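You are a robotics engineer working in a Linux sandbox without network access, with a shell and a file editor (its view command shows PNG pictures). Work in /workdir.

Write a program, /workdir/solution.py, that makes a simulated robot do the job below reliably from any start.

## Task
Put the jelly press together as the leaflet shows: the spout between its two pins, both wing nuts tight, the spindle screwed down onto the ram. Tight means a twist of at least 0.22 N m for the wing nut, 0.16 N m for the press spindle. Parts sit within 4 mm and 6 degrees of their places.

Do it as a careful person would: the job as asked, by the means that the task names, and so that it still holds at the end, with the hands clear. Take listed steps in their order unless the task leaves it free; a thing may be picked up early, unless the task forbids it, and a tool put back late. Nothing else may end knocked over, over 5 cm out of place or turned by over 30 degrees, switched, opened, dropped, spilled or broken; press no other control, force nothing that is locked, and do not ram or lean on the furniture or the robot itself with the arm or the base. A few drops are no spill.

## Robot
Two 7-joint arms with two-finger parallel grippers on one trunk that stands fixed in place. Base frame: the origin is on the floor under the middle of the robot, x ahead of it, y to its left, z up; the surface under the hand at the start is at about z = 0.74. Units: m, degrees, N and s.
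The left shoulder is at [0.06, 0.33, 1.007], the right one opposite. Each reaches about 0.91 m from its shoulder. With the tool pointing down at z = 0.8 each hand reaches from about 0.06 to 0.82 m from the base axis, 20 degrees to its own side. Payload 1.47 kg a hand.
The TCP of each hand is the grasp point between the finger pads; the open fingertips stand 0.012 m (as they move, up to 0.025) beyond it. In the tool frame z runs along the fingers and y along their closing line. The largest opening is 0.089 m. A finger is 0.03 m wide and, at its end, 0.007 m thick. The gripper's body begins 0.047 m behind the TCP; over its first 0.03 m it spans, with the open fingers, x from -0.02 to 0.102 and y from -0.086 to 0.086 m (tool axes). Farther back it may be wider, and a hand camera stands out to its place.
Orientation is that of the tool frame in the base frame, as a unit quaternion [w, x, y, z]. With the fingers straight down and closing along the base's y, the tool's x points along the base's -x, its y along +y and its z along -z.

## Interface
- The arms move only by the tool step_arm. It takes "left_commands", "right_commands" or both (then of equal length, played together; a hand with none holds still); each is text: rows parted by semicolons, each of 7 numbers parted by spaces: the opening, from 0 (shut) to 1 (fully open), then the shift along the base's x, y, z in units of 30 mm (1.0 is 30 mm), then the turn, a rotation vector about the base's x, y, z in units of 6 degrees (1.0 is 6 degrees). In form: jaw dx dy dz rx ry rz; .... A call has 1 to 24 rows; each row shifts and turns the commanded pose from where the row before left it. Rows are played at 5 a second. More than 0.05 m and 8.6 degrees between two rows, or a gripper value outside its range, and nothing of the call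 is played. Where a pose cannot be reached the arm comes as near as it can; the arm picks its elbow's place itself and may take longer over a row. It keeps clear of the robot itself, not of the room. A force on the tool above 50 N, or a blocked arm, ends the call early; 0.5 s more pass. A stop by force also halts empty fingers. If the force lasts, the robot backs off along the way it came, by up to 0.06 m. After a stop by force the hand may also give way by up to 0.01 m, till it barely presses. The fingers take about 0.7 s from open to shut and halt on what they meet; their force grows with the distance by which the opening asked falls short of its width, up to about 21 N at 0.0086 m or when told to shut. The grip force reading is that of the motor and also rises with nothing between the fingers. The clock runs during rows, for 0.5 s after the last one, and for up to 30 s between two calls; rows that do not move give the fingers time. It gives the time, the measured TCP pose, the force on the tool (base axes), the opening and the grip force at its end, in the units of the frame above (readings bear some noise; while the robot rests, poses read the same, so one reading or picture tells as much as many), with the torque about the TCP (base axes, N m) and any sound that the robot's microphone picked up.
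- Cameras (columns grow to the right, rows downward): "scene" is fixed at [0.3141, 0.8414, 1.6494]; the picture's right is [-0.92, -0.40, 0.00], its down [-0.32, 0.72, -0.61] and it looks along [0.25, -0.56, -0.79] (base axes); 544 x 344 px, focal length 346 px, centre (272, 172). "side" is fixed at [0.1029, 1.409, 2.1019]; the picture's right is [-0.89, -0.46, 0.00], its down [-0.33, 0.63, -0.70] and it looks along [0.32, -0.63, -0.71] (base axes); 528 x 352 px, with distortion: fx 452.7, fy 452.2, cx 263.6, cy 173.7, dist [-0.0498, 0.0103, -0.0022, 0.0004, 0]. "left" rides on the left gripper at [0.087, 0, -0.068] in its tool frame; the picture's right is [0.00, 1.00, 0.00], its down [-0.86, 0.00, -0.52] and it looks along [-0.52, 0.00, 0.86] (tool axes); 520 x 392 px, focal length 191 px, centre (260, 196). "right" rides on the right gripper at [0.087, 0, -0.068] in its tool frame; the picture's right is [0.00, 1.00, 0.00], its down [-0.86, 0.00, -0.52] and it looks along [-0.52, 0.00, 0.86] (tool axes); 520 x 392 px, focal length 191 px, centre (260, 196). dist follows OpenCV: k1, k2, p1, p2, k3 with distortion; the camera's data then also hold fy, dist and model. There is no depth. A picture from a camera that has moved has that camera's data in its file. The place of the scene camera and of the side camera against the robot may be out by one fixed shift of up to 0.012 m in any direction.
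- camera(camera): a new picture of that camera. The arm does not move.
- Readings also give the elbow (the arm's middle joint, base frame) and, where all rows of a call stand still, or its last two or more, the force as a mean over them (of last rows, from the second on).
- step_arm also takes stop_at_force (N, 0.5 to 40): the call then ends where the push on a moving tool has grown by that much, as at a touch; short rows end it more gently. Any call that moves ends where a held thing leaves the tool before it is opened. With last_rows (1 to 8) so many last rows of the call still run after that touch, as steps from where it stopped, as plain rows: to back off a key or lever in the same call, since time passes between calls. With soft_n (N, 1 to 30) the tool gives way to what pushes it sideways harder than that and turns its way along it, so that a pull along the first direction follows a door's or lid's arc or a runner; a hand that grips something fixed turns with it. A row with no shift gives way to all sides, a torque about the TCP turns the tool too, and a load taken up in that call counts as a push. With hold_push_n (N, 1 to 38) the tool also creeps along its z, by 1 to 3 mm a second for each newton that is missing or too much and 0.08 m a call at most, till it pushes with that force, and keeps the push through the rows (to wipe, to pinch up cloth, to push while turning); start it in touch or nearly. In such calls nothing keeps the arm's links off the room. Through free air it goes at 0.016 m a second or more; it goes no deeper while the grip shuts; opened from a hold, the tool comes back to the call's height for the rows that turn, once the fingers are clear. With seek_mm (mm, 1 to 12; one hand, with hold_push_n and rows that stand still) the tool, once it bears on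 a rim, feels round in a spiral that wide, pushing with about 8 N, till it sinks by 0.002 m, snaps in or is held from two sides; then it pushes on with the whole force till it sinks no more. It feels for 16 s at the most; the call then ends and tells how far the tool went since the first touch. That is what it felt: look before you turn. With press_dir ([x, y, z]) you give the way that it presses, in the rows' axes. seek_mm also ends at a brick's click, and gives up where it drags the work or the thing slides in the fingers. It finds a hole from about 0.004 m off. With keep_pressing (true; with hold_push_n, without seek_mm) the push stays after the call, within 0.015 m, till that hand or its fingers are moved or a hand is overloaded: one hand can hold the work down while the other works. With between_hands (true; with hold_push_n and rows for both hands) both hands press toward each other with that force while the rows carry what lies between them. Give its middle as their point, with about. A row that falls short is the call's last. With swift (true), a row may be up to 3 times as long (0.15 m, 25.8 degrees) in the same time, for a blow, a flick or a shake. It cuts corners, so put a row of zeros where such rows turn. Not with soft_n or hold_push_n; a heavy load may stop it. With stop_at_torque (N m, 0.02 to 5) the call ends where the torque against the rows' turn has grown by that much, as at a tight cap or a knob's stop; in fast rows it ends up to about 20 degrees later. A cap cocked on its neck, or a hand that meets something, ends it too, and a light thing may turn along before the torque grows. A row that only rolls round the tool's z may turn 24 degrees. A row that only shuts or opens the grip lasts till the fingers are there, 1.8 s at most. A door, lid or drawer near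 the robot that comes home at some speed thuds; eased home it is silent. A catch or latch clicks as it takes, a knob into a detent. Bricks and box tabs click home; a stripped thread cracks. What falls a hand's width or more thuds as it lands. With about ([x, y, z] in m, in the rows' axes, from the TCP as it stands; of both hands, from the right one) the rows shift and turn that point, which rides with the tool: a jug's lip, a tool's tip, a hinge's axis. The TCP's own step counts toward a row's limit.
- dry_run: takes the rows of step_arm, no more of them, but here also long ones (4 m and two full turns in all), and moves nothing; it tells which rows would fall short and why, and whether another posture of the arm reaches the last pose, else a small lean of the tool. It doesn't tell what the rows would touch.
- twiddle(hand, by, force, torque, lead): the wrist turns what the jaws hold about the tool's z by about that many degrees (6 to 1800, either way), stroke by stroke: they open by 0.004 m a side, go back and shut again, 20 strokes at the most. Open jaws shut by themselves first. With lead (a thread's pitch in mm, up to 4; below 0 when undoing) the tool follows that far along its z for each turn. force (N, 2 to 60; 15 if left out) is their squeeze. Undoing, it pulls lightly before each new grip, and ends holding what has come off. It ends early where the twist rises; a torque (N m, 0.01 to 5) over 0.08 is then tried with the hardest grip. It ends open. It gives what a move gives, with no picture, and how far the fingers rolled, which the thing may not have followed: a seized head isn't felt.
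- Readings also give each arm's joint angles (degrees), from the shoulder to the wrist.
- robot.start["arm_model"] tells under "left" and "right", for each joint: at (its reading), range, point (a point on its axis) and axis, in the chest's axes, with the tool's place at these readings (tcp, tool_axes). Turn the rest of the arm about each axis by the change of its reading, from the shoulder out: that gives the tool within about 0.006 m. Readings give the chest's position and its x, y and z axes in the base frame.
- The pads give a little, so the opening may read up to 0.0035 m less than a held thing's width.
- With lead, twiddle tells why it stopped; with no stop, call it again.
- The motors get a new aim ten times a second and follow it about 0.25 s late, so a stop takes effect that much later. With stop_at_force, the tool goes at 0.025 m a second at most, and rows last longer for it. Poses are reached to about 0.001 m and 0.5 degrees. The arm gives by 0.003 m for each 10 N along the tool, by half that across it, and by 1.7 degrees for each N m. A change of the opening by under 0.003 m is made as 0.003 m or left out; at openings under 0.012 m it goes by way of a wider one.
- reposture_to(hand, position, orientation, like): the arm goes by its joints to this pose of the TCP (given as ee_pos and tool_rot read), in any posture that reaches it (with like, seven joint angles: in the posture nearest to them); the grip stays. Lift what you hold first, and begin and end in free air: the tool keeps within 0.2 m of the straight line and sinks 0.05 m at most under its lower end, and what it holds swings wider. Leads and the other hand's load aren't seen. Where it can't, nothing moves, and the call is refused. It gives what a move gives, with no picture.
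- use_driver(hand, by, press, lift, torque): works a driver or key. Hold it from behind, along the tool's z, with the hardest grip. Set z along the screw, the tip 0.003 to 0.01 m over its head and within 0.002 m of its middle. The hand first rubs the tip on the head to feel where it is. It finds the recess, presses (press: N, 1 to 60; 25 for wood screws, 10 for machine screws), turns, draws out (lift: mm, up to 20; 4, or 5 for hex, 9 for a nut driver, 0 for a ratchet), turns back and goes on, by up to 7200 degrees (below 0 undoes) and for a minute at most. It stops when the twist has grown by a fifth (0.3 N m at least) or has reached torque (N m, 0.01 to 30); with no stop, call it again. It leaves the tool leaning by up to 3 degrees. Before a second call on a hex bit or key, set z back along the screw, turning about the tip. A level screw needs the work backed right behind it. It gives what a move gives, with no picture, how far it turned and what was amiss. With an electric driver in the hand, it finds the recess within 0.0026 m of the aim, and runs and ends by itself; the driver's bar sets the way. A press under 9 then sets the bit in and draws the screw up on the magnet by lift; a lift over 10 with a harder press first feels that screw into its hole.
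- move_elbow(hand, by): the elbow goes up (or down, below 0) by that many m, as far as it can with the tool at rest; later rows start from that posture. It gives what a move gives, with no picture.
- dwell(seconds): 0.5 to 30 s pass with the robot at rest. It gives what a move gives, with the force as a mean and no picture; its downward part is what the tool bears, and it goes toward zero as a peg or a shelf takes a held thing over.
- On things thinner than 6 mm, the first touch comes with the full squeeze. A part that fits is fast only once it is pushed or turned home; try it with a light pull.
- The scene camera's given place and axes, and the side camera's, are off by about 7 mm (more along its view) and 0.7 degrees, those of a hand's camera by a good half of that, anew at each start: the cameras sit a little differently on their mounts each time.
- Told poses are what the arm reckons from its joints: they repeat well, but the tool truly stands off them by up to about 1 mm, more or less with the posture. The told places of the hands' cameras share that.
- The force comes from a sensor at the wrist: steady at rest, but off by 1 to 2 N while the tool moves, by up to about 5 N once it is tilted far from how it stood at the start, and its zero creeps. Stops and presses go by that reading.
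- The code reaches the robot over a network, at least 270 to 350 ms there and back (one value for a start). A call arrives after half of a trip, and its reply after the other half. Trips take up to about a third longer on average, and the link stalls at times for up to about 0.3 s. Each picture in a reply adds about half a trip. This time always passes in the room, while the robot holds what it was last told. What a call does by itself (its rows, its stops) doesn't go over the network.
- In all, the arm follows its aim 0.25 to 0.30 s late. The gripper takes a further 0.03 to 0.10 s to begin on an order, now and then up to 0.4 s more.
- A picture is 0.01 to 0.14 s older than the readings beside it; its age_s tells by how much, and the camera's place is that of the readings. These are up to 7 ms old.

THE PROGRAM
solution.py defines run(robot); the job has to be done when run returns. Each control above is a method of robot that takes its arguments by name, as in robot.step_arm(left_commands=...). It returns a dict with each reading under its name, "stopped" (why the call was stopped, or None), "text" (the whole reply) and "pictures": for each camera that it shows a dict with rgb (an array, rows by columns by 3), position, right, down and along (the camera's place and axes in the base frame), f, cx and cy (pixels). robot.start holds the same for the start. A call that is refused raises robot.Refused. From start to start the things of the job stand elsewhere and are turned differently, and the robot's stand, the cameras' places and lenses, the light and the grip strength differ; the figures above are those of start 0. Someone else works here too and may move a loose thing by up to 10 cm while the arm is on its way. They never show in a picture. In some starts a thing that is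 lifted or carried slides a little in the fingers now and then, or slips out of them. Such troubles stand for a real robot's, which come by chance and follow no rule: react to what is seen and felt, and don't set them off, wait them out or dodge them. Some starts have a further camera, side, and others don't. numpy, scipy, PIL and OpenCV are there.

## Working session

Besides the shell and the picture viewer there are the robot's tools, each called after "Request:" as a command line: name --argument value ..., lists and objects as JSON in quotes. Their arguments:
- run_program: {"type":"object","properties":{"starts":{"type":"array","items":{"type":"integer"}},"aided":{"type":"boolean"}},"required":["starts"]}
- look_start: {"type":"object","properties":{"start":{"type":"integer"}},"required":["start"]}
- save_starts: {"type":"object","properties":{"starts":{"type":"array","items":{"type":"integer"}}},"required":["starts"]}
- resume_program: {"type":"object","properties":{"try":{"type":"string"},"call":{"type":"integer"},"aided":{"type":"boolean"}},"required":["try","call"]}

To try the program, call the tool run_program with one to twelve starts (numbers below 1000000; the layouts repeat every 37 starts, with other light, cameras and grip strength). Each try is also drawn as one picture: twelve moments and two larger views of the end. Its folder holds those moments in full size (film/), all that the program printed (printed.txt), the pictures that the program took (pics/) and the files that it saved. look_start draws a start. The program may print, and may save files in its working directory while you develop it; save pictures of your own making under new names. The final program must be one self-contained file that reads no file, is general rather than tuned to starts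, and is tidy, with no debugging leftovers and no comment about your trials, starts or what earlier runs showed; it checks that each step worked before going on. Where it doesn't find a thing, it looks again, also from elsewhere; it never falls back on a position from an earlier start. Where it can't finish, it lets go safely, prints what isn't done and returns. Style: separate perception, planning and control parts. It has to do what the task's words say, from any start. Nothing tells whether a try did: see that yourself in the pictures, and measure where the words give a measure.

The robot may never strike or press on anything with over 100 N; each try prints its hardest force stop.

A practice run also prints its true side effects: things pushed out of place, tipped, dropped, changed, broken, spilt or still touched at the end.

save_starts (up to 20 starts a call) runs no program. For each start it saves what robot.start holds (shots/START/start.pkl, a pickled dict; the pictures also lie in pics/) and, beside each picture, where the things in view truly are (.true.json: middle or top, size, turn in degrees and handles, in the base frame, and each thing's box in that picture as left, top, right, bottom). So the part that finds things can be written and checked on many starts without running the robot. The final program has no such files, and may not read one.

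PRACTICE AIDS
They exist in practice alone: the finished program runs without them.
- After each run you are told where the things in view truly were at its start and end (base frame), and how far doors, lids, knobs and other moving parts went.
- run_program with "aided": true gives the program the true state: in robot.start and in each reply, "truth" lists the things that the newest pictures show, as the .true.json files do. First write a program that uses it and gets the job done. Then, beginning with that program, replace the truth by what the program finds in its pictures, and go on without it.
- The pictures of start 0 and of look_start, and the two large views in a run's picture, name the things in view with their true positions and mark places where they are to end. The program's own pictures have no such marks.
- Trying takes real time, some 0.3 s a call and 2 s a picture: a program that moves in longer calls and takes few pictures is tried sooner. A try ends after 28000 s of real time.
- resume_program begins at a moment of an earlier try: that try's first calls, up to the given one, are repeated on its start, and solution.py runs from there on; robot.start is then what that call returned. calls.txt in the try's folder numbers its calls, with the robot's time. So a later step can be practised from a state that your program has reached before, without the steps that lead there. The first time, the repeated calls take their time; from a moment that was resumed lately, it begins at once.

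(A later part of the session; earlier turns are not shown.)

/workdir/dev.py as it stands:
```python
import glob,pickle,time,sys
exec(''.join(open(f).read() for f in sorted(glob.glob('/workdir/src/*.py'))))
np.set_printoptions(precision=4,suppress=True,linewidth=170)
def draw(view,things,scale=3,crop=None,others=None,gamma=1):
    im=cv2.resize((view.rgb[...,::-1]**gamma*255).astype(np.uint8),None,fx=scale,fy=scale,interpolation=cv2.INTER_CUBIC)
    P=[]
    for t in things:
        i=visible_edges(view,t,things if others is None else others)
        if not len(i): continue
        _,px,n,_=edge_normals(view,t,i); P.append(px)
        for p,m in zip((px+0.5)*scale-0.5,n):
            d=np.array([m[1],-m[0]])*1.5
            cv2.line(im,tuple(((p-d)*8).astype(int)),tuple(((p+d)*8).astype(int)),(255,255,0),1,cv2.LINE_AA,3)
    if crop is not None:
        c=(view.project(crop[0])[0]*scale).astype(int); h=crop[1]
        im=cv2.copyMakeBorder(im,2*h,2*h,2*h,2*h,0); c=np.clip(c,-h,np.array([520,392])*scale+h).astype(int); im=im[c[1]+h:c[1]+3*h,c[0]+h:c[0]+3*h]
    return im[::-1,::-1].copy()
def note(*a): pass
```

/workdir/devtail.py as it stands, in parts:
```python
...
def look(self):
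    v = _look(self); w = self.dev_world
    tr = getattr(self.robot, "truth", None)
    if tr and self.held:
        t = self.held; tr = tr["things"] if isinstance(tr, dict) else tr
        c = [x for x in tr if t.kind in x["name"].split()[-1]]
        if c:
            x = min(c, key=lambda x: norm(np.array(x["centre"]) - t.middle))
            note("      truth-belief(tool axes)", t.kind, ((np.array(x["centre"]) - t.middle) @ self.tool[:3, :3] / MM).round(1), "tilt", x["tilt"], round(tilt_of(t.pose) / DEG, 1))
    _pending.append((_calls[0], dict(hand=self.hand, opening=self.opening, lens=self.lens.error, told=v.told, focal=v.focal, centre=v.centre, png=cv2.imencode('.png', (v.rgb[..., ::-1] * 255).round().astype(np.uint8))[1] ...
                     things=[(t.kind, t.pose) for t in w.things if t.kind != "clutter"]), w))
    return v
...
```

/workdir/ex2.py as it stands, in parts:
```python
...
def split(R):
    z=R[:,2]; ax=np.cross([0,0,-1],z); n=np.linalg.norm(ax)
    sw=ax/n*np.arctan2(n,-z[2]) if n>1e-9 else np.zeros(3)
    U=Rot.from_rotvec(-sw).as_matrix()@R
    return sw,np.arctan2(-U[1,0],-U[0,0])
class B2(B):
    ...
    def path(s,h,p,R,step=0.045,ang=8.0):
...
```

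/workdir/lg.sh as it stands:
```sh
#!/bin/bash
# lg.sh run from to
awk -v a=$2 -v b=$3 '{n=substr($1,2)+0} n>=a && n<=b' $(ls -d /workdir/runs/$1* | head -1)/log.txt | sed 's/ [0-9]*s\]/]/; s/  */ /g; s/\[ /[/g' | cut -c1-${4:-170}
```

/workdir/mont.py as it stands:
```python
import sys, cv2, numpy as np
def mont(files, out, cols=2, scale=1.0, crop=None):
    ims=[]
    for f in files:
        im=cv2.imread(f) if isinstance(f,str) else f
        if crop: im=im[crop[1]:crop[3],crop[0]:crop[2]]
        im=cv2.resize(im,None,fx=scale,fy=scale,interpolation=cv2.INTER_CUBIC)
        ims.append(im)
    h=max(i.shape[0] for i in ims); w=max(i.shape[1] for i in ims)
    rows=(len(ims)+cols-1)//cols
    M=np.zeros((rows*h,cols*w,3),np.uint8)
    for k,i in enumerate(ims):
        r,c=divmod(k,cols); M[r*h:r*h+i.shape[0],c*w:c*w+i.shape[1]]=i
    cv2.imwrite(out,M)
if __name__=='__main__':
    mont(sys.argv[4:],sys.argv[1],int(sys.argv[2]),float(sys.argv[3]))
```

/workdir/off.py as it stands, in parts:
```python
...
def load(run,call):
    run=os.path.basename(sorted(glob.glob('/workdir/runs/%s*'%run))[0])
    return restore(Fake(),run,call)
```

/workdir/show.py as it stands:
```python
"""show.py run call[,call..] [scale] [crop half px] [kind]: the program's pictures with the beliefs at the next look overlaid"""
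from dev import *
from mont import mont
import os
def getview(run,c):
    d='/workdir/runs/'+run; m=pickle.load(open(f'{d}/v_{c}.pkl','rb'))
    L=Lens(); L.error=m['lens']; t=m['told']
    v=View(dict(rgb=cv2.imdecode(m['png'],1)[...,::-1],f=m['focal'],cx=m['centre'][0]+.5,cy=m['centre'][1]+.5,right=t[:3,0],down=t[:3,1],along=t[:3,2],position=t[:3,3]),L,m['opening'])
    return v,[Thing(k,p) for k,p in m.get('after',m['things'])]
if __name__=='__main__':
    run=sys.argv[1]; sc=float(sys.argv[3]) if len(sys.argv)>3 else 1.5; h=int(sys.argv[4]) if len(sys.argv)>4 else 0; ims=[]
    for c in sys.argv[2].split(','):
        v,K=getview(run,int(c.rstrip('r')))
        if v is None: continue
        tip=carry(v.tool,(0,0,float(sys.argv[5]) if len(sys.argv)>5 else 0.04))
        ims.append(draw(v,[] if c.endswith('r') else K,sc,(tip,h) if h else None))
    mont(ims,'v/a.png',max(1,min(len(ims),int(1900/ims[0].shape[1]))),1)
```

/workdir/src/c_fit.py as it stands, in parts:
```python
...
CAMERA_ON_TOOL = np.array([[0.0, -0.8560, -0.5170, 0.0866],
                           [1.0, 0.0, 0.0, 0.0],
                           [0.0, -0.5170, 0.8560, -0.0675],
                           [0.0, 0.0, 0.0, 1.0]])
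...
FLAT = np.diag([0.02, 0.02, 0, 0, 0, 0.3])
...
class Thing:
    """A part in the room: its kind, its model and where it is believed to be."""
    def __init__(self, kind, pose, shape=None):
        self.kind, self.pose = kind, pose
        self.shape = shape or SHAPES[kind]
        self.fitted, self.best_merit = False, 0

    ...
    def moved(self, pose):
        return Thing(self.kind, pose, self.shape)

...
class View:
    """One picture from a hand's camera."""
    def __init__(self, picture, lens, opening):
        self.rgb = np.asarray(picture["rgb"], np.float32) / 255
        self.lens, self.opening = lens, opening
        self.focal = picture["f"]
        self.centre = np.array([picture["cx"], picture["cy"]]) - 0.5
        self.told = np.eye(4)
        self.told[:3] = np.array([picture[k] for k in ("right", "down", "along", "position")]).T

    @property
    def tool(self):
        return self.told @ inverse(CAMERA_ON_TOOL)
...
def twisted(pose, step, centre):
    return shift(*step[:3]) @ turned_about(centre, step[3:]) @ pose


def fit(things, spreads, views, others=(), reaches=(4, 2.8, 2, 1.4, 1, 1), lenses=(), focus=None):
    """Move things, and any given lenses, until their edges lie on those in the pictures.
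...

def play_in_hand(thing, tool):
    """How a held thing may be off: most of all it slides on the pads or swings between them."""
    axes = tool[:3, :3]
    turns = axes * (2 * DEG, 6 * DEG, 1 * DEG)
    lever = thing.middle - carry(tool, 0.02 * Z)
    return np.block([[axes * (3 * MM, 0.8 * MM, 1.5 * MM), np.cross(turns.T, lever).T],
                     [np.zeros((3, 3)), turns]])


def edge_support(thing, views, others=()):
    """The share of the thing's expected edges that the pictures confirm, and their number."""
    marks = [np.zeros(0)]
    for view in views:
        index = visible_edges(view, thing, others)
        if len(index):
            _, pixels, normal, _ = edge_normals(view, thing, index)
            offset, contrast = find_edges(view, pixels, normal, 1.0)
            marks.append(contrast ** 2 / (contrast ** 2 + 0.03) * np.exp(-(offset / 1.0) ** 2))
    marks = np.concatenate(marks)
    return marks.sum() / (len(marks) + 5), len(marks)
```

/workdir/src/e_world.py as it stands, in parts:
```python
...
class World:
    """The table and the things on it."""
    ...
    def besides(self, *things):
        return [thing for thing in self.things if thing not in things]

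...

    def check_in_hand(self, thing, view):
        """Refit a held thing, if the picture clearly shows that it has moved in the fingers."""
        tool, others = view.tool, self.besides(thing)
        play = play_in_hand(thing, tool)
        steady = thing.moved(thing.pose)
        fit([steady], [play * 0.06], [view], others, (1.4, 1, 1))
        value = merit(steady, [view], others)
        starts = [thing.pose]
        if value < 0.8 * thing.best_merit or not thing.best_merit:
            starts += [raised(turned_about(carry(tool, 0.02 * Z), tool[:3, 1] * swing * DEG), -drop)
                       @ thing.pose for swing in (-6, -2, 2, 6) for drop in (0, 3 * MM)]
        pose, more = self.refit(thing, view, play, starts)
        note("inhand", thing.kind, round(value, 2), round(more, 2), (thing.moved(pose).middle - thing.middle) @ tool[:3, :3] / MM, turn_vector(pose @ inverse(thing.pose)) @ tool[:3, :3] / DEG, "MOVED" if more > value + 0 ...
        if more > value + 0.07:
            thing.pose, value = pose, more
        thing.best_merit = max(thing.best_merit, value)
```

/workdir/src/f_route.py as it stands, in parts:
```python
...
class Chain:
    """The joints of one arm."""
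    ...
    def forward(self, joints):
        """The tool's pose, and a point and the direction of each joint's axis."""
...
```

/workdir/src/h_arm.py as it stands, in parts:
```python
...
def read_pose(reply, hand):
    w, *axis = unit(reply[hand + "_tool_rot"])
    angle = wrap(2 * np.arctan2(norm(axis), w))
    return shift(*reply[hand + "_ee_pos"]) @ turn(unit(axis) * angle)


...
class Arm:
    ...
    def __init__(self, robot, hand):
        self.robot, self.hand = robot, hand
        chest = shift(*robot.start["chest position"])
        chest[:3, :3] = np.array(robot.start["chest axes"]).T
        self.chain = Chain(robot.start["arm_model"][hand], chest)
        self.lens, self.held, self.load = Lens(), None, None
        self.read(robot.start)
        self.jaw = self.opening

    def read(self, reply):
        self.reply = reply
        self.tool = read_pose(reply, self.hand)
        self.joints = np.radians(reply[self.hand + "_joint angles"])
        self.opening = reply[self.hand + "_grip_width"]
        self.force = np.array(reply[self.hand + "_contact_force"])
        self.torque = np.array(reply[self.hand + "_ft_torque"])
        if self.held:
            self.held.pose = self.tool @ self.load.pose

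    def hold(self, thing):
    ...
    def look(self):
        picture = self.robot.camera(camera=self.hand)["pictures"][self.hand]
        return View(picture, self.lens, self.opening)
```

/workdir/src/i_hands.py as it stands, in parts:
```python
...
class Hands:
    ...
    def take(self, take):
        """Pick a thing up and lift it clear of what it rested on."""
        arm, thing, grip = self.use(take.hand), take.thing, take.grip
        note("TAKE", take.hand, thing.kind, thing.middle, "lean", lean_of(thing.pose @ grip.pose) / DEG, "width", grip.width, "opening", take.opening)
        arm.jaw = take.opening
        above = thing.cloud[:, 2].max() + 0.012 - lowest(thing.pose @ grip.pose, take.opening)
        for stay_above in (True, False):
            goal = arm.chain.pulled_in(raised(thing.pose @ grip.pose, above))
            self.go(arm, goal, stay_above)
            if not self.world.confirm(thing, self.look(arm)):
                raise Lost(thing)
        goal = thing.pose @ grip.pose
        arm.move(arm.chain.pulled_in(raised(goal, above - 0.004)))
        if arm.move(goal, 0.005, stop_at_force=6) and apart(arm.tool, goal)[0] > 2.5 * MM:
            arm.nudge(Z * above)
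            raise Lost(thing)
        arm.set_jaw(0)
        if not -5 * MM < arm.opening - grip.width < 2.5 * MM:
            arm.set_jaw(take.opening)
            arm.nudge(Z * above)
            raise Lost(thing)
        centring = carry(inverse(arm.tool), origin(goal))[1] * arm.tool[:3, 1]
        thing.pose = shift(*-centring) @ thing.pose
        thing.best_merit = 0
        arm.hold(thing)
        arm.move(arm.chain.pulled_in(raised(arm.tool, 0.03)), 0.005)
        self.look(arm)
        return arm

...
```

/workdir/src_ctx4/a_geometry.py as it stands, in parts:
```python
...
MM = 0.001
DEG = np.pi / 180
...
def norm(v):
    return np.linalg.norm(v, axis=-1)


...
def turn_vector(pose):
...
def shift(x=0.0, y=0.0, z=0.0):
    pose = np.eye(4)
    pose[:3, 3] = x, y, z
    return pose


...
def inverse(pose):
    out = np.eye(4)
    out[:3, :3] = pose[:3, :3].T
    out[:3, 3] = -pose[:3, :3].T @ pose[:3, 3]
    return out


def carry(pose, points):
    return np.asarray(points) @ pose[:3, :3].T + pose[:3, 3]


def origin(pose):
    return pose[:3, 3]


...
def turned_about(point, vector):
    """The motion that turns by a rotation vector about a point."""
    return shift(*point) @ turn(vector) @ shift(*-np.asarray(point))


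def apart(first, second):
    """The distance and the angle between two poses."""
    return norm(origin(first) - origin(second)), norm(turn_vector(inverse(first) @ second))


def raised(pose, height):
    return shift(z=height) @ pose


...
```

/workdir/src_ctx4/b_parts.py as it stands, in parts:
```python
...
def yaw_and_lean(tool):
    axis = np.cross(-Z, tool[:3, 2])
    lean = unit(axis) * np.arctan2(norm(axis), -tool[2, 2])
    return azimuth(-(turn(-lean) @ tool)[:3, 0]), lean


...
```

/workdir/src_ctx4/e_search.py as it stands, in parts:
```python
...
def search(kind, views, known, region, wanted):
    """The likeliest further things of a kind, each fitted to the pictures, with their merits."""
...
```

```bash
cd /workdir; cat > q.py <<'EOF'
from dev import *
import re
A=[];B=[];C=[]
for run in ('020_start38','020_start39','018_start117'):
    P={};S={}
    for l in open(f'runs/{run}/log.txt'):
        m=re.match(r'\[(\d+) .*? \. (\w) \d+x\[(.*?)\].*? p \[(.*?)\](.*)',l)
        if m: P[int(m[1])]=np.array(m[4].split(),float); S[int(m[1])]=(np.array(m[3].split(),float),'stopped' in m[5],m[2])
    T={}
    for c in range(40,460):
        try: m=pickle.load(open(f'runs/{run}/v_{c}.pkl','rb')); T[c]=origin(m['told']@inverse(CAMERA_ON_TOOL))*1e3
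        except: continue
    cs=sorted(T)
    for a,b in zip(cs,cs[1:]):
        mid=range(a+1,b)
        if not len(mid) or any(k not in S or S[k][1] for k in mid) or a-1 not in P or len({S[k][2] for k in [a-1,*mid]})>1: continue
        cmd=sum(S[k][0] for k in mid)
        if norm(cmd[3:])>3 or norm(cmd[:3])>30 or len(mid)>2: continue
        A.append(T[b]-T[a]-cmd[:3]); B.append(P[b-1]-P[a-1]-cmd[:3])
    for k in S:
        if k-1 in S and S[k][2]==S[k-1][2] and not S[k][1] and norm(S[k][0])==0: C.append(P[k]-P[k-1])
A,B,C=map(np.array,(A,B,C)); print(len(A),'cam',A.std(0),A.mean(0),'reply',B.std(0),B.mean(0),'corr',[np.corrcoef(A[:,i],B[:,i])[0,1] for i in range(3)]); print('still',len(C),C.std(0))
EOF
python q.py; ./lg.sh 020_start38 219 250 | grep " \. " | cut -c1-130
```

```text
44 cam [0.4381 0.5016 1.0163] [-0.0074 -0.0805 -0.0445] reply [0.4542 0.5029 1.0367] [ 0.0045 -0.0545 -0.0523] corr [np.float64(0.8334370248225974), np.float64(0.8861339131246698), np.float64(0.9609386481769376)]
still 47 [0.4094 0.2045 0.6477]
[220] . l 3x[-0.2 -0.1 0.4 -0.1 -0. -0. ] {'stop_at_force': 4} p [620.7 264.6 900.8] F [-0.5, 0.2, 0.2] T [-0.04, -0.07, 0.0] w6.0
[221] . l 10x[0. 0. -7.7 0. 0. 0. ] {'stop_at_force': 3} p [620.9 264.3 896.8] F [-0.4, 0.1, 0.5] T [-0.03, -0.09, 0.0] w6.0 g27 s
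[222] . l 3x[0. 0. 2. 0. 0. 0.] p [620.4 264.3 898.9] F [-0.5, 0.3, -0.1] T [-0.05, -0.08, 0.0] w6.0 g27 
[223] . l 3x[-0.2 -0.1 -0.1 0. 0. 0. ] p [620.4 264.3 898.9] F [-0.5, 0.1, -0.1] T [-0.03, -0.08, 0.0] w6.0 g27 
[224] . l 8x[0. 0. -5.8 0. 0. 0. ] {'stop_at_force': 3} p [620.7 264.3 896.9] F [-0.7, 0.3, 0.6] T [-0.06, -0.08, 0.01] w6.0 g27 s
[225] . l 3x[0. 0. 2. 0. 0. 0.] p [620.4 264.3 899. ] F [-0.6, 0.2, -0.1] T [-0.05, -0.1, -0.01] w6.0 g27 
[226] . l 3x[0.8 0.7 -0.2 -0. 0. 0.2] p [621.1 265.6 898.7] F [-0.9, 0.2, -0.2] T [-0.03, -0.12, 0.01] w6.0 g27 
[227] . l 8x[0. 0. -5.6 0. 0. 0. ] {'stop_at_force': 3} p [620.9 264.7 897. ] F [-0.9, -0.1, 0.5] T [-0.04, -0.05, 0.0] w6.0 g27 s
[228] . l 3x[0. 0. 2. 0. 0. 0.] p [620.8 264.7 898.9] F [-0.6, 0.0, 0.0] T [-0.01, -0.1, 0.0] w6.0 g28 
[229] . l 3x[0.3 -0.5 -0.1 0. 0. 0. ] p [620.8 264.7 898.8] F [-0.7, 0.0, 0.0] T [-0.01, -0.1, 0.0] w6.0 g28 
[230] . l 8x[0. 0. -5.7 0. 0. 0. ] {'stop_at_force': 3} p [620.8 264.2 897. ] F [-0.8, 0.2, 0.8] T [-0.04, -0.08, -0.01] w6.0 g27 
[231] . l 3x[0. 0. 2. 0. 0. 0.] p [621.1 264.6 898.8] F [-0.6, 0.1, 0.0] T [-0.03, -0.08, -0.01] w6.0 g27 
[232] . l 3x[-0.8 0.4 -0. 0. 0. 0. ] p [621. 264.6 898.7] F [-0.6, 0.2, 0.0] T [-0.03, -0.09, -0.01] w6.0 g27 
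[233] . l 8x[0. 0. -5.6 0. 0. 0. ] {'stop_at_force': 3} p [620.3 265.2 896.6] F [-0.7, 0.1, 0.4] T [-0.04, -0.11, 0.0] w6.0 g27 st
[234] . l 3x[0. 0. 2. 0. 0. 0.] p [620.1 265.1 898.8] F [-0.6, 0.1, -0.1] T [-0.03, -0.08, 0.0] w6.0 g27 
[235] . l 3x[0.5 -1.4 0. 0. 0. 0. ] p [620.8 263. 898.5] F [-0.7, 0.2, 0.0] T [-0.03, -0.1, 0.0] w6.0 g28 
[236] . l 8x[0. 0. -5.4 0. 0. 0. ] {'stop_at_force': 3} p [621.1 262.9 896.8] F [-0.7, 0.1, 0.5] T [-0.02, -0.09, 0.0] w6.0 g28 st
[237] . l 3x[0. 0. 2. 0. 0. 0.] p [620.9 263.1 898.9] F [-0.6, 0.2, 0.1] T [-0.04, -0.09, -0.01] w6.0 g27 
[238] . l 3x[-1.1 1.6 -0.2 0. 0. 0. ] p [620.4 265.1 898.8] F [-0.7, 0.1, 0.1] T [-0.03, -0.12, 0.0] w6.0 g27 
[239] . l 8x[0. 0. -5.7 0. 0. 0. ] {'stop_at_force': 3} p [620.2 264.9 896.9] F [-0.6, 0.1, 0.6] T [-0.03, -0.09, 0.0] w6.0 g27 st
[240] . l 3x[0. 0. 2. 0. 0. 0.] p [619.9 265. 898.7] F [-0.5, 0.1, 0.0] T [-0.02, -0.07, 0.0] w6.0 g27 
[241] . l 3x[0.9 0.5 0.1 0. 0. 0. ] p [620.9 265.2 898.6] F [-0.6, 0.2, -0.1] T [-0.04, -0.07, 0.0] w6.0 g27 
[242] . l 8x[0. 0. -5.5 0. 0. 0. ] {'stop_at_force': 3} p [620.5 265.3 896.9] F [-1.0, -0.3, 0.2] T [-0.04, -0.04, 0.01] w6.0 g27 
[243] . l 3x[0. 0. 2. 0. 0. 0.] p [621. 265.3 899.1] F [-0.6, 0.2, -0.1] T [-0.05, -0.1, 0.0] w6.0 g27 
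[244] . l 3x[0.6 -0.8 -0.2 0. 0. 0. ] p [621.2 264.4 898.8] F [-0.6, 0.0, -0.1] T [-0.01, -0.09, 0.0] w6.0 g27 
[245] . l 8x[0. 0. -5.7 0. 0. 0. ] {'stop_at_force': 3} p [621.2 264.4 896.9] F [-1.0, 0.0, 0.5] T [-0.04, -0.08, 0.01] w6.0 g27 s
[246] . l 3x[0. 0. 2. 0. 0. 0.] p [621.2 264.4 899. ] F [-0.6, 0.0, 0.0] T [-0.01, -0.07, -0.01] w6.0 g27 
[247] . l 3x[0.3 -0.7 -0.1 0. 0. 0. ] p [621.2 264.4 898.9] F [-0.6, 0.1, -0.2] T [-0.03, -0.08, -0.01] w6.0 g27 
[248] . l 8x[0. 0. -5.8 0. 0. 0. ] {'stop_at_force': 3} p [621.4 264.2 896.9] F [-0.6, 0.0, 0.3] T [-0.03, -0.04, 0.0] w6.0 g27 st
[249] . l 3x[0. 0. 2. 0. 0. 0.] p [621.3 264.6 898.9] F [-0.6, 0.0, -0.2] T [-0.01, -0.07, -0.01] w6.0 g27 
[250] . l 3x[-1.4 0.9 -0.2 0. 0. 0. ] p [620. 265.1 899. ] F [-0.6, 0.0, -0.3] T [-0.02, -0.08, -0.01] w6.0 g27 
```

```bash
cd /workdir; cat > q.py <<'EOF'
from dev import *
import re,os
for run in ('020_start38','020_start39','018_start117'):
    for f in sorted(glob.glob(f'runs/{run}/ck_*.pkl'),key=lambda f:int(f.split('_')[-1][:-4])):
        c=int(f.split('_')[-1][:-4])
        if not os.path.exists(f'runs/{run}/v_{c}.pkl'): continue
        st=pickle.load(open(f,'rb'))['start']; m=pickle.load(open(f'runs/{run}/v_{c}.pkl','rb')); h=m['hand']
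        tool=read_pose(st,h); rel=inverse(tool)@m['told']
        chest=shift(*st['chest position']); chest[:3,:3]=np.array(st['chest axes']).T
        fk=Chain(st['arm_model'][h],chest).forward(np.radians(st[h+'_joint angles']))[0]
        print(c,h[0],(origin(rel)*1e3).round(2),(turn_vector(rel@inverse(CAMERA_ON_TOOL))/DEG).round(2),'base', ((origin(m['told'])-origin(tool@CAMERA_ON_TOOL))*1e3).round(2),'yaw %.0f'%(yaw_and_lean(tool)[0]/DEG),st[h+'_tool_rot'])
EOF
python q.py
```

```text
34 l [ 86.24  -0.17 -67.39] [ 0.02 -0.09  0.1 ] base [-0.4  -0.04 -0.11] yaw -150 [0.002, 0.966, 0.258, 0.0]
57 l [ 86.69  -0.44 -67.34] [-0.01 -0.02  0.09] base [-0.45 -0.05 -0.14] yaw -71 [-0.012, 0.582, 0.813, -0.012]
82 l [ 86.16  -0.46 -67.3 ] [ 0.02 -0.05  0.06] base [-0.58 -0.26 -0.2 ] yaw -109 [-0.001, 0.815, 0.579, 0.0]
107 l [ 86.47  -0.42 -67.42] [ 0.07 -0.15  0.04] base [-0.43 -0.05 -0.08] yaw -100 [-0.008, 0.767, 0.642, 0.003]
132 l [ 86.43  -0.42 -67.25] [ 0.02 -0.09  0.12] base [-0.39 -0.23 -0.25] yaw -81 [-0.003, 0.646, 0.763, 0.005]
155 l [ 86.19   0.56 -67.57] [-0.06  0.08  0.08] base [-0.63 -0.28  0.07] yaw 150 [0.003, 0.967, -0.255, -0.003]
179 l [ 86.12   0.05 -67.05] [-0.   -0.11  0.11] base [-0.38 -0.29 -0.46] yaw -149 [-0.005, 0.963, 0.268, 0.008]
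200 r [ 86.62  -0.12 -67.65] [-0.03  0.05  0.12] base [0.12 0.04 0.15] yaw 120 [0.0, 0.866, -0.501, -0.001]
34 l [ 86.34  -0.38 -67.48] [-0.01 -0.05 -0.  ] base [ 0.35 -0.3  -0.03] yaw 15 [-0.001, -0.129, 0.992, 0.002]
58 l [ 85.78   0.21 -67.44] [-0.01 -0.02  0.06] base [ 0.43 -0.72 -0.07] yaw -73 [-0.009, 0.595, 0.804, -0.015]
69 l [ 85.84  -0.14 -67.23] [ 0.04 -0.    0.08] base [ 0.63 -0.45 -0.27] yaw -25 [0.001, 0.218, 0.976, 0.001]
86 l [ 87.19  -0.42 -67.32] [-0.   -0.05  0.07] base [ 0.66 -0.3  -0.18] yaw 120 [0.001, 0.868, -0.497, -0.002]
131 l [ 87.08  -0.34 -67.38] [0.04 0.01 0.12] base [ 0.33 -0.49 -0.11] yaw 88 [0.012, -0.695, 0.719, -0.012]
154 l [ 86.01   0.44 -67.57] [ 0.11 -0.06 -0.01] base [ 0.52 -0.53  0.06] yaw -82 [-0.004, 0.655, 0.756, 0.01]
178 l [ 87.09  -0.68 -67.57] [-0.05  0.02  0.07] base [ 0.57 -0.62  0.08] yaw 78 [-0.011, -0.629, 0.778, -0.007]
232 l [ 87.32   0.25 -67.27] [-0.09 -0.1  -0.03] base [ 0.46 -0.61 -0.23] yaw 147 [0.002, 0.958, -0.287, -0.001]
274 l [ 86.93   0.53 -67.49] [-0.11 -0.01  0.05] base [ 0.54 -0.32 -0.  ] yaw -153 [0.0, 0.972, 0.236, 0.009]
83 l [ 86.39   0.25 -67.42] [ 0.11  0.05 -0.  ] base [ 0.17 -0.28 -0.08] yaw -108 [-0.01, 0.807, 0.59, -0.026]
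105 l [ 87.31  -0.14 -67.33] [-0.1  -0.1  -0.04] base [ 0.37 -0.62 -0.16] yaw 109 [-0.001, 0.815, -0.579, 0.009]
127 l [ 86.09   0.44 -67.36] [ 0.09  0.01 -0.01] base [ 0.51 -0.44 -0.14] yaw -81 [-0.003, 0.649, 0.761, 0.004]
151 l [ 86.03   0.48 -67.44] [ 0.18 -0.04 -0.05] base [ 0.37 -0.65 -0.07] yaw -100 [-0.004, 0.768, 0.64, 0.007]
173 l [ 86.86   0.33 -67.4 ] [-0.04 -0.03  0.07] base [ 0.06 -0.41 -0.1 ] yaw 150 [0.003, 0.965, -0.26, -0.002]
195 l [ 86.88   1.02 -67.64] [ 0.01 -0.15 -0.01] base [ 0.75 -0.74  0.14] yaw -150 [0.0, 0.966, 0.26, -0.005]
218 l [ 86.43   0.53 -67.15] [ 0.04 -0.11  0.03] base [ 0.3  -0.46 -0.35] yaw -130 [-0.007, 0.906, 0.424, 0.008]
250 l [ 87.02  -0.16 -67.41] [-0.1  -0.04 -0.04] base [ 0.38 -0.22 -0.13] yaw 130 [0.0, 0.904, -0.424, -0.05]
297 l [ 87.08  -0.27 -67.05] [-0.11 -0.08 -0.02] base [ 0.41 -0.36 -0.46] yaw 109 [-0.005, 0.813, -0.582, -0.008]
333 r [ 85.36   0.2  -66.41] [-0.01 -0.03  0.01] base [-0.8   0.97 -1.09] yaw 120 [0.001, 0.868, -0.497, 0.0]
377 l [ 86.21   0.45 -66.98] [ 0.08 -0.02 -0.05] base [ 0.29 -0.52 -0.52] yaw -110 [0.005, 0.82, 0.573, -0.002]
422 l [ 86.19   0.59 -67.03] [ 0.08 -0.12 -0.08] base [ 0.58 -0.41 -0.47] yaw -90 [-0.001, 0.71, 0.705, 0.002]
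445 l [ 86.95   0.23 -67.29] [-0.02 -0.07 -0.01] base [ 0.06 -0.41 -0.22] yaw 130 [-0.01, 0.905, -0.426, 0.003]
```

```bash
cd /workdir; cat > q.py <<'EOF'
from dev import *
from show import getview
import re
A=[];B=[]
for run in ('020_start38','020_start39','018_start117'):
    S={}
    for l in open(f'runs/{run}/log.txt'):
        m=re.match(r'\[(\d+) .*? \. (\w) \d+x\[(.*?)\].*? p \[(.*?)\](.*)',l)
        if m: S[int(m[1])]=(np.array(m[3].split(),float),'stopped' in m[5],m[2])
    cs=sorted(int(f.split('_')[-1][:-4]) for f in glob.glob(f'runs/{run}/v_*.pkl'))
    for a,b in zip(cs,cs[1:]):
        mid=range(a+1,b)
        if a<85 or not len(mid) or any(k not in S or S[k][1] for k in mid) or len({S[k][2] for k in mid})>1: continue
        cmd=sum(S[k][0] for k in mid)
        if norm(cmd[3:])>3 or norm(cmd[:3])>20 or len(mid)>2: continue
        E=[]
        for c in (a,b):
            v,K=getview(run,c); r=[t for t in K if t.kind=='ring'][0]
            if norm(r.middle-v.eye)>0.3: break
            fit([r],[FLAT],[v],K,(2,1.4,1,1,1)); E.append((origin(r.pose),origin(v.tool)))
        else:
            A.append((E[1][1]-E[0][1])*1e3-cmd[:3]); B.append((E[1][0]-E[0][0])*1e3)
A,B=map(np.array,(A,B)); k=norm(B)<2; A,B=A[k],B[k]
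print(len(A),A.std(0),B.std(0),[np.polyfit(A[:,i],B[:,i],1)[0] for i in range(2)],[np.corrcoef(A[:,i],B[:,i])[0,1] for i in range(2)])
EOF
python q.py
```

```text
26 [0.4924 0.5872 1.1007] [0.2097 0.1651 0.092 ] [np.float64(0.17150088217734513), np.float64(0.11795496309117205)] [np.float64(0.4026576803753432), np.float64(0.4196467489750464)]
```

```bash
cd /workdir && python - <<'EOF'
def sub(f,a,b,n=1):
    s=open(f).read(); assert s.count(a)>=1,(f,a); open(f,'w').write(s.replace(a,b,n))
s=open('src/c_fit.py').read()
i=s.index('def play_in_hand'); j=s.index('def edge_support')
s=s[:i]+'''def hinge(thing, point, vector):
    """The shift and turn of a thing's middle as it turns a little about a point."""
    return np.r_[np.cross(vector, thing.middle - point), vector]


def play_in_hand(thing, tool, swing=0.0):
    """How a held thing may be off: it slides down, sags under its weight, or swings on the pads."""
    pads = carry(tool, 0.018 * Z)
    sag = np.cross(thing.middle - pads, -Z) * 1.5 * DEG / 0.06
    return np.array([np.r_[tool[:3, 0] * (0.15 * MM + 0.02 * swing), 0, 0, 0],
                     np.r_[tool[:3, 1] * 0.1 * MM, 0, 0, 0], np.r_[Z * MM, 0, 0, 0],
                     hinge(thing, pads, sag), hinge(thing, pads, tool[:3, 1] * swing),
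                     hinge(thing, pads, tool[:3, 2] * (0.1 * DEG + 0.01 * thing.shape.radius))]).T


'''+s[j:]
open('src/c_fit.py','w').write(s)
s=open('src/e_world.py').read()
i=s.index('    def check_in_hand')
s=s[:i]+'''    def check_in_hand(self, thing, view):
        """Refit a held thing, if the picture clearly shows that it has moved in the fingers."""
        tool, others = view.tool, self.besides(thing)
        play, pads = play_in_hand(thing, tool), carry(tool, 0.018 * Z)

        def best_of(poses, spread, keep):
            trials = sorted((thing.moved(pose) for pose in poses),
                            key=lambda trial: -edge_support(trial, [view], others)[0])[:keep]
            for trial in trials:
                fit([trial], [spread], [view], others, (2, 1.4, 1, 1))
            return max(((edge_support(trial, [view], others)[0], trial.pose) for trial in trials),
                       key=lambda pair: pair[0])

        value, pose = best_of([thing.pose], play * 0.3, 1)
        sags = np.arange(-1, 2.1, 0.5) if norm(play[3:, 3]) > 0.5 * DEG else [0]
        slid = best_of([raised(twisted(thing.pose, sag * play[:, 3], thing.middle), -drop)
                        for drop in np.arange(-3, 16) * MM for sag in sags], play, 3)
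        info = [round(value, 2), round(slid[0], 2)]
        if slid[0] > value + 0.03:
            value, pose = slid
        if value < max(0.7 * thing.best_support, 0.35):
            swung = best_of([raised(turned_about(pads, tool[:3, 1] * swing) @ thing.pose, -drop)
                             for swing in np.arange(-30, 31, 2) * DEG
                             for drop in np.arange(0, 10, 3) * MM],
                            play_in_hand(thing, tool, 3 * DEG), 4)
            info.append(round(swung[0], 2))
            if swung[0] > value + 0.12:
                value, pose = swung
        note("inhand", thing.kind, info, ((thing.moved(pose).middle - thing.middle) @ tool[:3, :3] / MM).round(1), (turn_vector(pose @ inverse(thing.pose)) @ tool[:3, :3] / DEG).round(1), "MOVED" * int(apart(pose, thing.pose)[0] > 1.5 * MM))
        thing.pose, thing.best_support = pose, max(thing.best_support, value)
'''
open('src/e_world.py','w').write(s)
sub('src/c_fit.py','self.best_merit','self.best_support')
sub('src/i_hands.py','best_merit','best_support')
sub('src/c_fit.py','-0.0675]','-0.0674]')
sub('src/h_arm.py','''        self.tool = read_pose(reply, self.hand)
''','''        self.tool = shift(*self.bias) @ read_pose(reply, self.hand)
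''')
sub('src/h_arm.py','''        self.read(robot.start)
''','''        self.bias = np.zeros(3)
        self.read(robot.start)
''')
sub('src/h_arm.py','''        picture = self.robot.camera(camera=self.hand)["pictures"][self.hand]
        return View(picture, self.lens, self.opening)''','''        """A picture; from here on the tool's pose is reckoned as its camera tells it."""
        picture = self.robot.camera(camera=self.hand)["pictures"][self.hand]
        view = View(picture, self.lens, self.opening)
        self.bias = self.bias + origin(view.tool) - origin(self.tool)
        self.stand_at(view.tool)
        return view''')
sub('src/h_arm.py','''        self.tool = shift(*self.bias) @ read_pose(reply, self.hand)
''','''        self.stand_at(shift(*self.bias) @ read_pose(reply, self.hand))
''')
sub('src/h_arm.py','''        if self.held:
            self.held.pose = self.tool @ self.load.pose
''','''
    def stand_at(self, tool):
        self.tool = tool
        if self.held:
            self.held.pose = tool @ self.load.pose
''')
sub('src/c_fit.py','''        self.told[:3] = np.array([picture[k] for k in ("right", "down", "along", "position")]).T
''','''        self.told[:3] = np.array([picture[k] for k in ("right", "down", "along", "position")]).T
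        left, _, right = np.linalg.svd(self.told[:3, :3])
        self.told[:3, :3] = left @ right
''')
EOF
cat > q.py <<'EOF'
from dev import *
import dev,re
from show import getview
def note(*a): print("     "," ".join(str(x) for x in a).replace("np.float64",""))
dev.note=note
for run in sys.argv[1:]:
    L=open(f'runs/{run}/log.txt').read().split('\n'); rel=None
    for l in L:
        if 'TAKE' in l: rel=None; print(l[:30])
        if 'truth-belief' in l:
            c=int(l[1:].split()[0]); kind=l.split()[4]
            v,_=getview(run,c); m=pickle.load(open(f'runs/{run}/v_{c}.pkl','rb'))
            K=[Thing(k,p) for k,p in m['things']]; t=min([t for t in K if t.kind==kind],key=lambda t:norm(t.middle-origin(v.tool)))
            tb=np.array(re.search(r'\[([-\d. ]*)\] tilt',l)[1].split(),float)*MM; true=t.middle+v.tool[:3,:3]@tb
            if rel is None:
                rel=inverse(v.tool)@t.pose; best=0
                if kind=='stave': rel[1,3]-=carry(rel,(0,0,0.085))[1]
            t.pose=v.tool@rel; t.best_support=best; W=World(); W.things=K
            t0=time.time(); W.check_in_hand(t,v); best=t.best_support; rel=inverse(v.tool)@t.pose
            print('                                                                      err',((true-t.middle)@v.tool[:3,:3]/MM).round(1),'%.1fs'%(time.time()-t0))
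EOF
export OMP_NUM_THREADS=1; python q.py 020_start39 020_start42 020_start41| sed 's/  */ /g' | awk '/inhand/{printf "%s", $0; next} {print}'
```

```text
[34 49s] TAKE left pan [0.54 
 inhand pan [(0.17), (0.32), (0.31)] [0. 0.1 2.6] [-2.3 -0.1 0. ] MOVED err [-2.6 0.5 0.6] 1.2s
 inhand pan [(0.28), (0.29), (0.24)] [-0. 0. 0.6] [-0.3 -0. 0. ]  err [-3.1 1.3 0.5] 1.2s
 inhand pan [(0.31), (0.31), (0.31)] [-0. 0. 0.2] [-0.1 -0. -0. ]  err [-2.4 1. 0.8] 1.3s
 inhand pan [(0.32), (0.32), (0.33)] [-0. 0. 0.] [-0. -0. -0.]  err [-2.2 1. 0.7] 1.3s
[58 52s] TAKE left ring [0.773
[69 53s] TAKE left ring [0.851
 inhand ring [(0.43), (0.46)] [ 0.2 0.1 -0.8] [0.2 0. 0.1]  err [3.1 2.4 1.9] 1.0s
[86 54s] TAKE left ring [0.834
 inhand ring [(0.45), (0.48)] [-0.1 0.2 0.1] [-0.3 -0. -0.1]  err [3.5 2.5 1.1] 0.9s
 inhand ring [(0.18), (0.45)] [-1.9 -0.5 6. ] [2.7 0.2 0.8] MOVED err [3.2 3.3 1.6] 0.9s
 inhand ring [(0.43), (0.45)] [ 0. -0. -0.] [0.1 0. 0. ]  err [2.8 3.2 1.4] 0.8s
 inhand ring [(0.46), (0.47)] [ 0. -0. -0.] [0.1 0. 0. ]  err [3.6 2.9 1.1] 0.8s
[107 59s] TAKE left ring [0.66
 inhand ring [(0.54), (0.57)] [-0.1 0.1 0.3] [-0. -0. 0.]  err [-1. 4. -0.5] 0.8s
 inhand ring [(0.18), (0.63)] [-0.1 0.3 4.7] [-1.8 -0. -0. ] MOVED err [-1. 4.6 -0.4] 0.9s
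 inhand ring [(0.57), (0.57)] [0. 0. 0.] [-0.1 -0. 0. ]  err [-1.5 5.1 -0.6] 1.3s
 inhand ring [(0.56), (0.56)] [0. 0. 0.] [-0.1 0. 0. ]  err [-1.1 4.7 -0.8] 1.4s
[131 63s] TAKE left stave [0.4
 inhand stave [(0.47), (0.51)] [-0. -0.1 -1. ] [-0. -0. -0.]  err [ 0.4 -0.8 1.4] 0.1s
 inhand stave [(0.44), (0.52)] [-0. -0. 1.2] [ 0. -0. -0.]  err [ 0.5 -0.8 -0.3] 0.1s
 inhand stave [(0.6), (0.6)] [ 0. -0. 0.] [ 0. 0. -0.]  err [ 0.3 -0.4 -0.3] 0.1s
 inhand stave [(0.57), (0.6)] [-0. -0. -0.1] [ 0. -0. -0.]  err [ 0.7 -1. -0.7] 0.1s
[154 65s] TAKE left stave [0.6
 inhand stave [(0.6), (0.63)] [-0. 0. -0.1] [-0. -0. 0.]  err [-0.9 1. -0.1] 0.0s
 inhand stave [(0.55), (0.56)] [0. 0. 0.1] [-0. 0. -0.]  err [-0.3 0.8 3.6] 0.0s
 inhand stave [(0.62), (0.69)] [-0.1 0. 3. ] [-0. 0. 0.] MOVED err [-0.3 0.1 0. ] 0.1s
 inhand stave [(0.67), (0.67)] [ 0. -0. -0.] [-0. 0. -0.]  err [ 0.2 -0.1 0.3] 0.1s
[178 67s] TAKE left stave [0.4
 inhand stave [(0.62), (0.65)] [ 0. 0.1 -1.9] [-0. 0. 0.] MOVED err [-0.5 -0.9 2.5] 0.1s
 inhand stave [(0.64), (0.64)] [-0. 0. -0.] [-0. -0. -0.]  err [-0.3 -0.6 2.2] 0.0s
 inhand stave [(0.66), (0.67)] [-0. -0. -0.] [ 0. -0. -0.]  err [-0.8 -0.1 2. ] 0.1s
 inhand stave [(0.66), (0.7)] [ 0. -0.1 2.3] [ 0. -0. -0.] MOVED err [-0.6 -0.4 0.4] 0.1s
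[232 69s] TAKE left stave [0.4
 inhand stave [(0.36), (0.37)] [-0. 0. -0.] [-0. -0. 0.]  err [ 0.9 0.4 -0.2] 0.0s
 inhand stave [(0.62), (0.64)] [-0. -0. -0.] [ 0. 0. -0.]  err [ 0.4 -0.3 -0.2] 0.0s
 inhand stave [(0.59), (0.61)] [-0. 0. -0.] [-0. 0. 0.]  err [-0.5 -0.4 0.5] 0.1s
 inhand stave [(0.58), (0.6)] [-0. -0. -0.] [ 0. -0. -0.]  err [-0.2 -0.5 0.1] 0.1s
[274 71s] TAKE left stave [0.4
 inhand stave [(0.59), (0.64)] [-0. 0. 6.2] [-0. -0. 0.] MOVED err [-0.4 -0.7 2.8] 0.0s
 inhand stave [(0.62), (0.65)] [-0.4 0.1 3.9] [-0. -0. 0.] MOVED err [ 0.3 -0.8 -0.7] 0.1s
 inhand stave [(0.6), (0.61)] [-0. 0. 0.] [-0. -0. 0.]  err [ 0.7 -0.5 -0.7] 0.1s
 inhand stave [(0.72), (0.73)] [-0. -0. -0.] [ 0. -0. -0.]  err [ 1. -0.3 -0.8] 0.1s
 inhand stave [(0.61), (0.62)] [-0. 0. 0.] [ 0. -0. 0.]  err [ 0.3 -1.2 -0.5] 0.1s
 inhand stave [(0.31), (0.31), (0.66)] [-23.3 -0. -7.1] [ -0. -28.9 -0. ] MOVED err [23.1 -2.9 6.5] 0.3s
[36 53s] TAKE left pan [0.44 
 inhand pan [(0.15), (0.28), (0.22)] [-0. 0. -3.3] [-1.2 0.1 0. ] MOVED err [ 1.3 -0.2 5.4] 0.9s
 inhand pan [(0.21), (0.22), (0.2)] [-0. 0. 0.4] [ 0.2 -0. 0. ]  err [ 0.4 -0.5 5.6] 1.0s
 inhand pan [(0.27), (0.28), (0.28)] [-0. 0. 0.1] [ 0.1 -0. 0. ]  err [ 0.2 -1.1 5.1] 1.0s
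 inhand pan [(0.27), (0.29), (0.29)] [-0. 0. 0.] [ 0. -0. 0.]  err [ 0.6 -0.5 5.8] 1.1s
[61 56s] TAKE left ring [0.655
 inhand ring [(0.26), (0.31), (0.28)] [-0.1 -0.2 0.6] [ 1.9 -0. -0.1]  err [ 0.9 4.8 -0.2] 1.5s
 inhand ring [(0.3), (0.3), (0.3)] [-0. 0. 0.1] [ 0. -0. -0.]  err [ 1.3 3.7 -0. ] 1.8s
 inhand ring [(0.27), (0.29), (0.29)] [-0. -0. -0.1] [ 0.1 -0. -0. ]  err [ 1.1 3.8 -0.2] 2.3s
 inhand ring [(0.27), (0.3), (0.31)] [-0.3 -0.1 0.2] [ 0.7 -0. -0.1]  err [ 1.9 3.4 -0.9] 2.2s
 inhand ring [(0.3), (0.31), (0.31)] [-0. 0. -0.] [-0. 0. -0.]  err [1.1 3.6 0.1] 2.1s
 inhand ring [(0.32), (0.32), (0.33)] [-0. 0. -0.] [-0. 0. -0.]  err [ 1.4 3.3 -0.2] 2.1s
[37 45s] TAKE left pan [0.496 
 inhand pan [(0.17), (0.53)] [0.1 0.2 9.2] [-4. 0.2 0.1] MOVED err [ 1.3 1.2 -0.8] 0.5s
```

```bash
cd /workdir; export OMP_NUM_THREADS=1; grep -E "found|confirm" runs/020_start42/log.txt | head -24 | sed 's/  */ /g; s/np.float[0-9]*//g' | cut -c1-150; ls runs/020_start42/v_* | tr '\n' ' ' | sed 's/runs.020_start42.//g'; python show.py 020_start42 41,46,55,71 1.5; python - <<'EOF'
import pickle,numpy as np
for s in (38,39,41,42):
    import glob
    f=sorted(glob.glob(f'/workdir/runs/020_start{s}/ck_*'))[0]; st=pickle.load(open(f,'rb'))
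    import cv2
    for h,(e,j) in st['arms'].items(): print(s,h,(e[:3,3]*1e3).round(1),np.degrees(cv2.Rodrigues(e[:3,:3])[0].ravel()).round(2))
EOF
```

```text
[36 11s] found stand [((0.26), ([0.566, 0.247, 0.845]), 0), ((0.09), ([0.436, 0.217, 0.845]), 0)]
[36 15s] found yoke [((0.29), ([0.378, 0.305, 0.751]), 0), ((0.09), ([0.38 , 0.206, 0.751]), 0)]
[36 19s] found ring [((0.36), ([0.659, 0.479, 0.749]), 0)]
[36 20s] found rack [((0.37), ([0.435, 0.007, 0.751]), 0)]
[36 22s] found board [((0.41), ([ 0.497, -0.149, 0.758]), 0)]
[36 25s] found hoop [((0.25), ([0.651, 0.019, 0.748]), 0), ((0.24), ([0.652, 0.017, 0.748]), 0)]
[36 29s] found pan [((0.32), ([0.446, 0.606, 0.75 ]), 0)]
[36 47s] found stave [((0.63), ([ 0.37 , -0.233, 0.788]), 0), ((0.59), ([ 0.544, -0.298, 0.788]), 0), ((0.58), ([ 0.336, -0.126, 0.788]), 0), ((0.45),
[36 50s] found ram [((0.33), ([0.828, 0.626, 0.788]), 0), ((0.21), ([0.836, 0.636, 0.772]), 111)]
[36 51s] found spindle [((0.65), ([ 0.59 , -0.15 , 0.788]), 0)]
[36 53s] found washer [((0.75), ([ 0.501, -0.149, 0.758]), 0), ((0.68), ([ 0.543, -0.149, 0.758]), 0)]
[39 54s] confirm pan 0.330 [-0.241 -0.217 0. ] 0.360 [-1.545 -1.905 0. ] [0. 0. 0.368]
[41 54s] confirm pan 0.170 [-0.134 -0.345 0. ] 0.170 [-0.604 -0.417 0. ] [ 0. 0. -0.504]
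[49 55s] confirm stand 0.170 [ 0.057 -0.037 0. ] 0.170 [ 0.251 -0.029 0.032] [ 0. 0. -0.042]
[52 55s] confirm stand 0.080 [ 0.045 -0.026 -0. ] 0.080 [ 0.365 -0.16 0.06 ] [ 0. 0. -0.235]
[55 55s] confirm stand 0.060 [-0.041 0.033 -0. ] 0.070 [-0.392 0.286 -0.1 ] [ 0. 0. -0.169]
[61 55s] confirm pan 0.160 [ 0. -0. 0.] 0.180 [-0.696 -0.124 -0.269] [-0.399 0.612 1.509]
[64 56s] confirm ring 0.370 [-0.232 0.223 0. ] 0.390 [-0.505 0.797 0. ] [ 0. 0. -0.368]
[66 56s] confirm ring 0.230 [-0.186 -0.025 0. ] 0.230 [0.113 0.53 0. ] [0. 0. 0.658]
[74 58s] confirm pan 0.340 [0.064 0.19 0. ] 0.340 [0.14 0.429 0.058] [0. 0. 0.061]
[77 58s] confirm pan 0.150 [-0.23 0.025 -0. ] 0.220 [-1.524 0.588 0.815] [0. 0. 0.916]
[81 58s] confirm pan 0.230 [-0.374 0.161 -0. ] 0.250 [-1.032 0.111 0.798] [0. 0. 0.539]
[85 58s] confirm pan 0.240 [-0.017 0.016 0.001] 0.260 [-0.475 0.088 0.826] [0. 0. 0.444]
[89 58s] confirm pan 0.250 [-0.189 0.064 0. ] 0.250 [-0.794 0.06 0.931] [0. 0. 0.603]
v_11.pkl v_13.pkl v_16.pkl v_18.pkl v_20.pkl v_22.pkl v_27.pkl v_29.pkl v_31.pkl v_33.pkl v_36.pkl v_39.pkl v_41.pkl v_46.pkl v_49.pkl v_52.pkl v_55.pkl v_61.pkl v_64.pkl v_66.pkl v_7.pkl v_71.pkl v_74.pkl v_77.pkl v_81.pkl v_85.pkl v_89.pkl v_9.pkl 38 left [-5.3  3.9 -0.4] [ 0.05 -0.03 -0.12]
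38 right [-0.7  0.9 -0.9] [-0.01  0.2  -0.28]
39 left [-7.4  2.2 -4.9] [0.59 0.19 0.02]
39 right [ 0.3 -1.1  1.1] [0.13 0.25 0.  ]
41 left [ 1.7 -6.1  4.4] [-0.11 -0.38 -0.05]
41 right [-1.2  0.3 -2.3] [ 0.19 -0.04 -0.01]
42 left [-3.2  3.7  2.5] [ 0.3  -0.48  0.38]
42 right [ 0.3 -2.6 -1. ] [-0.1   0.16  0.36]
```

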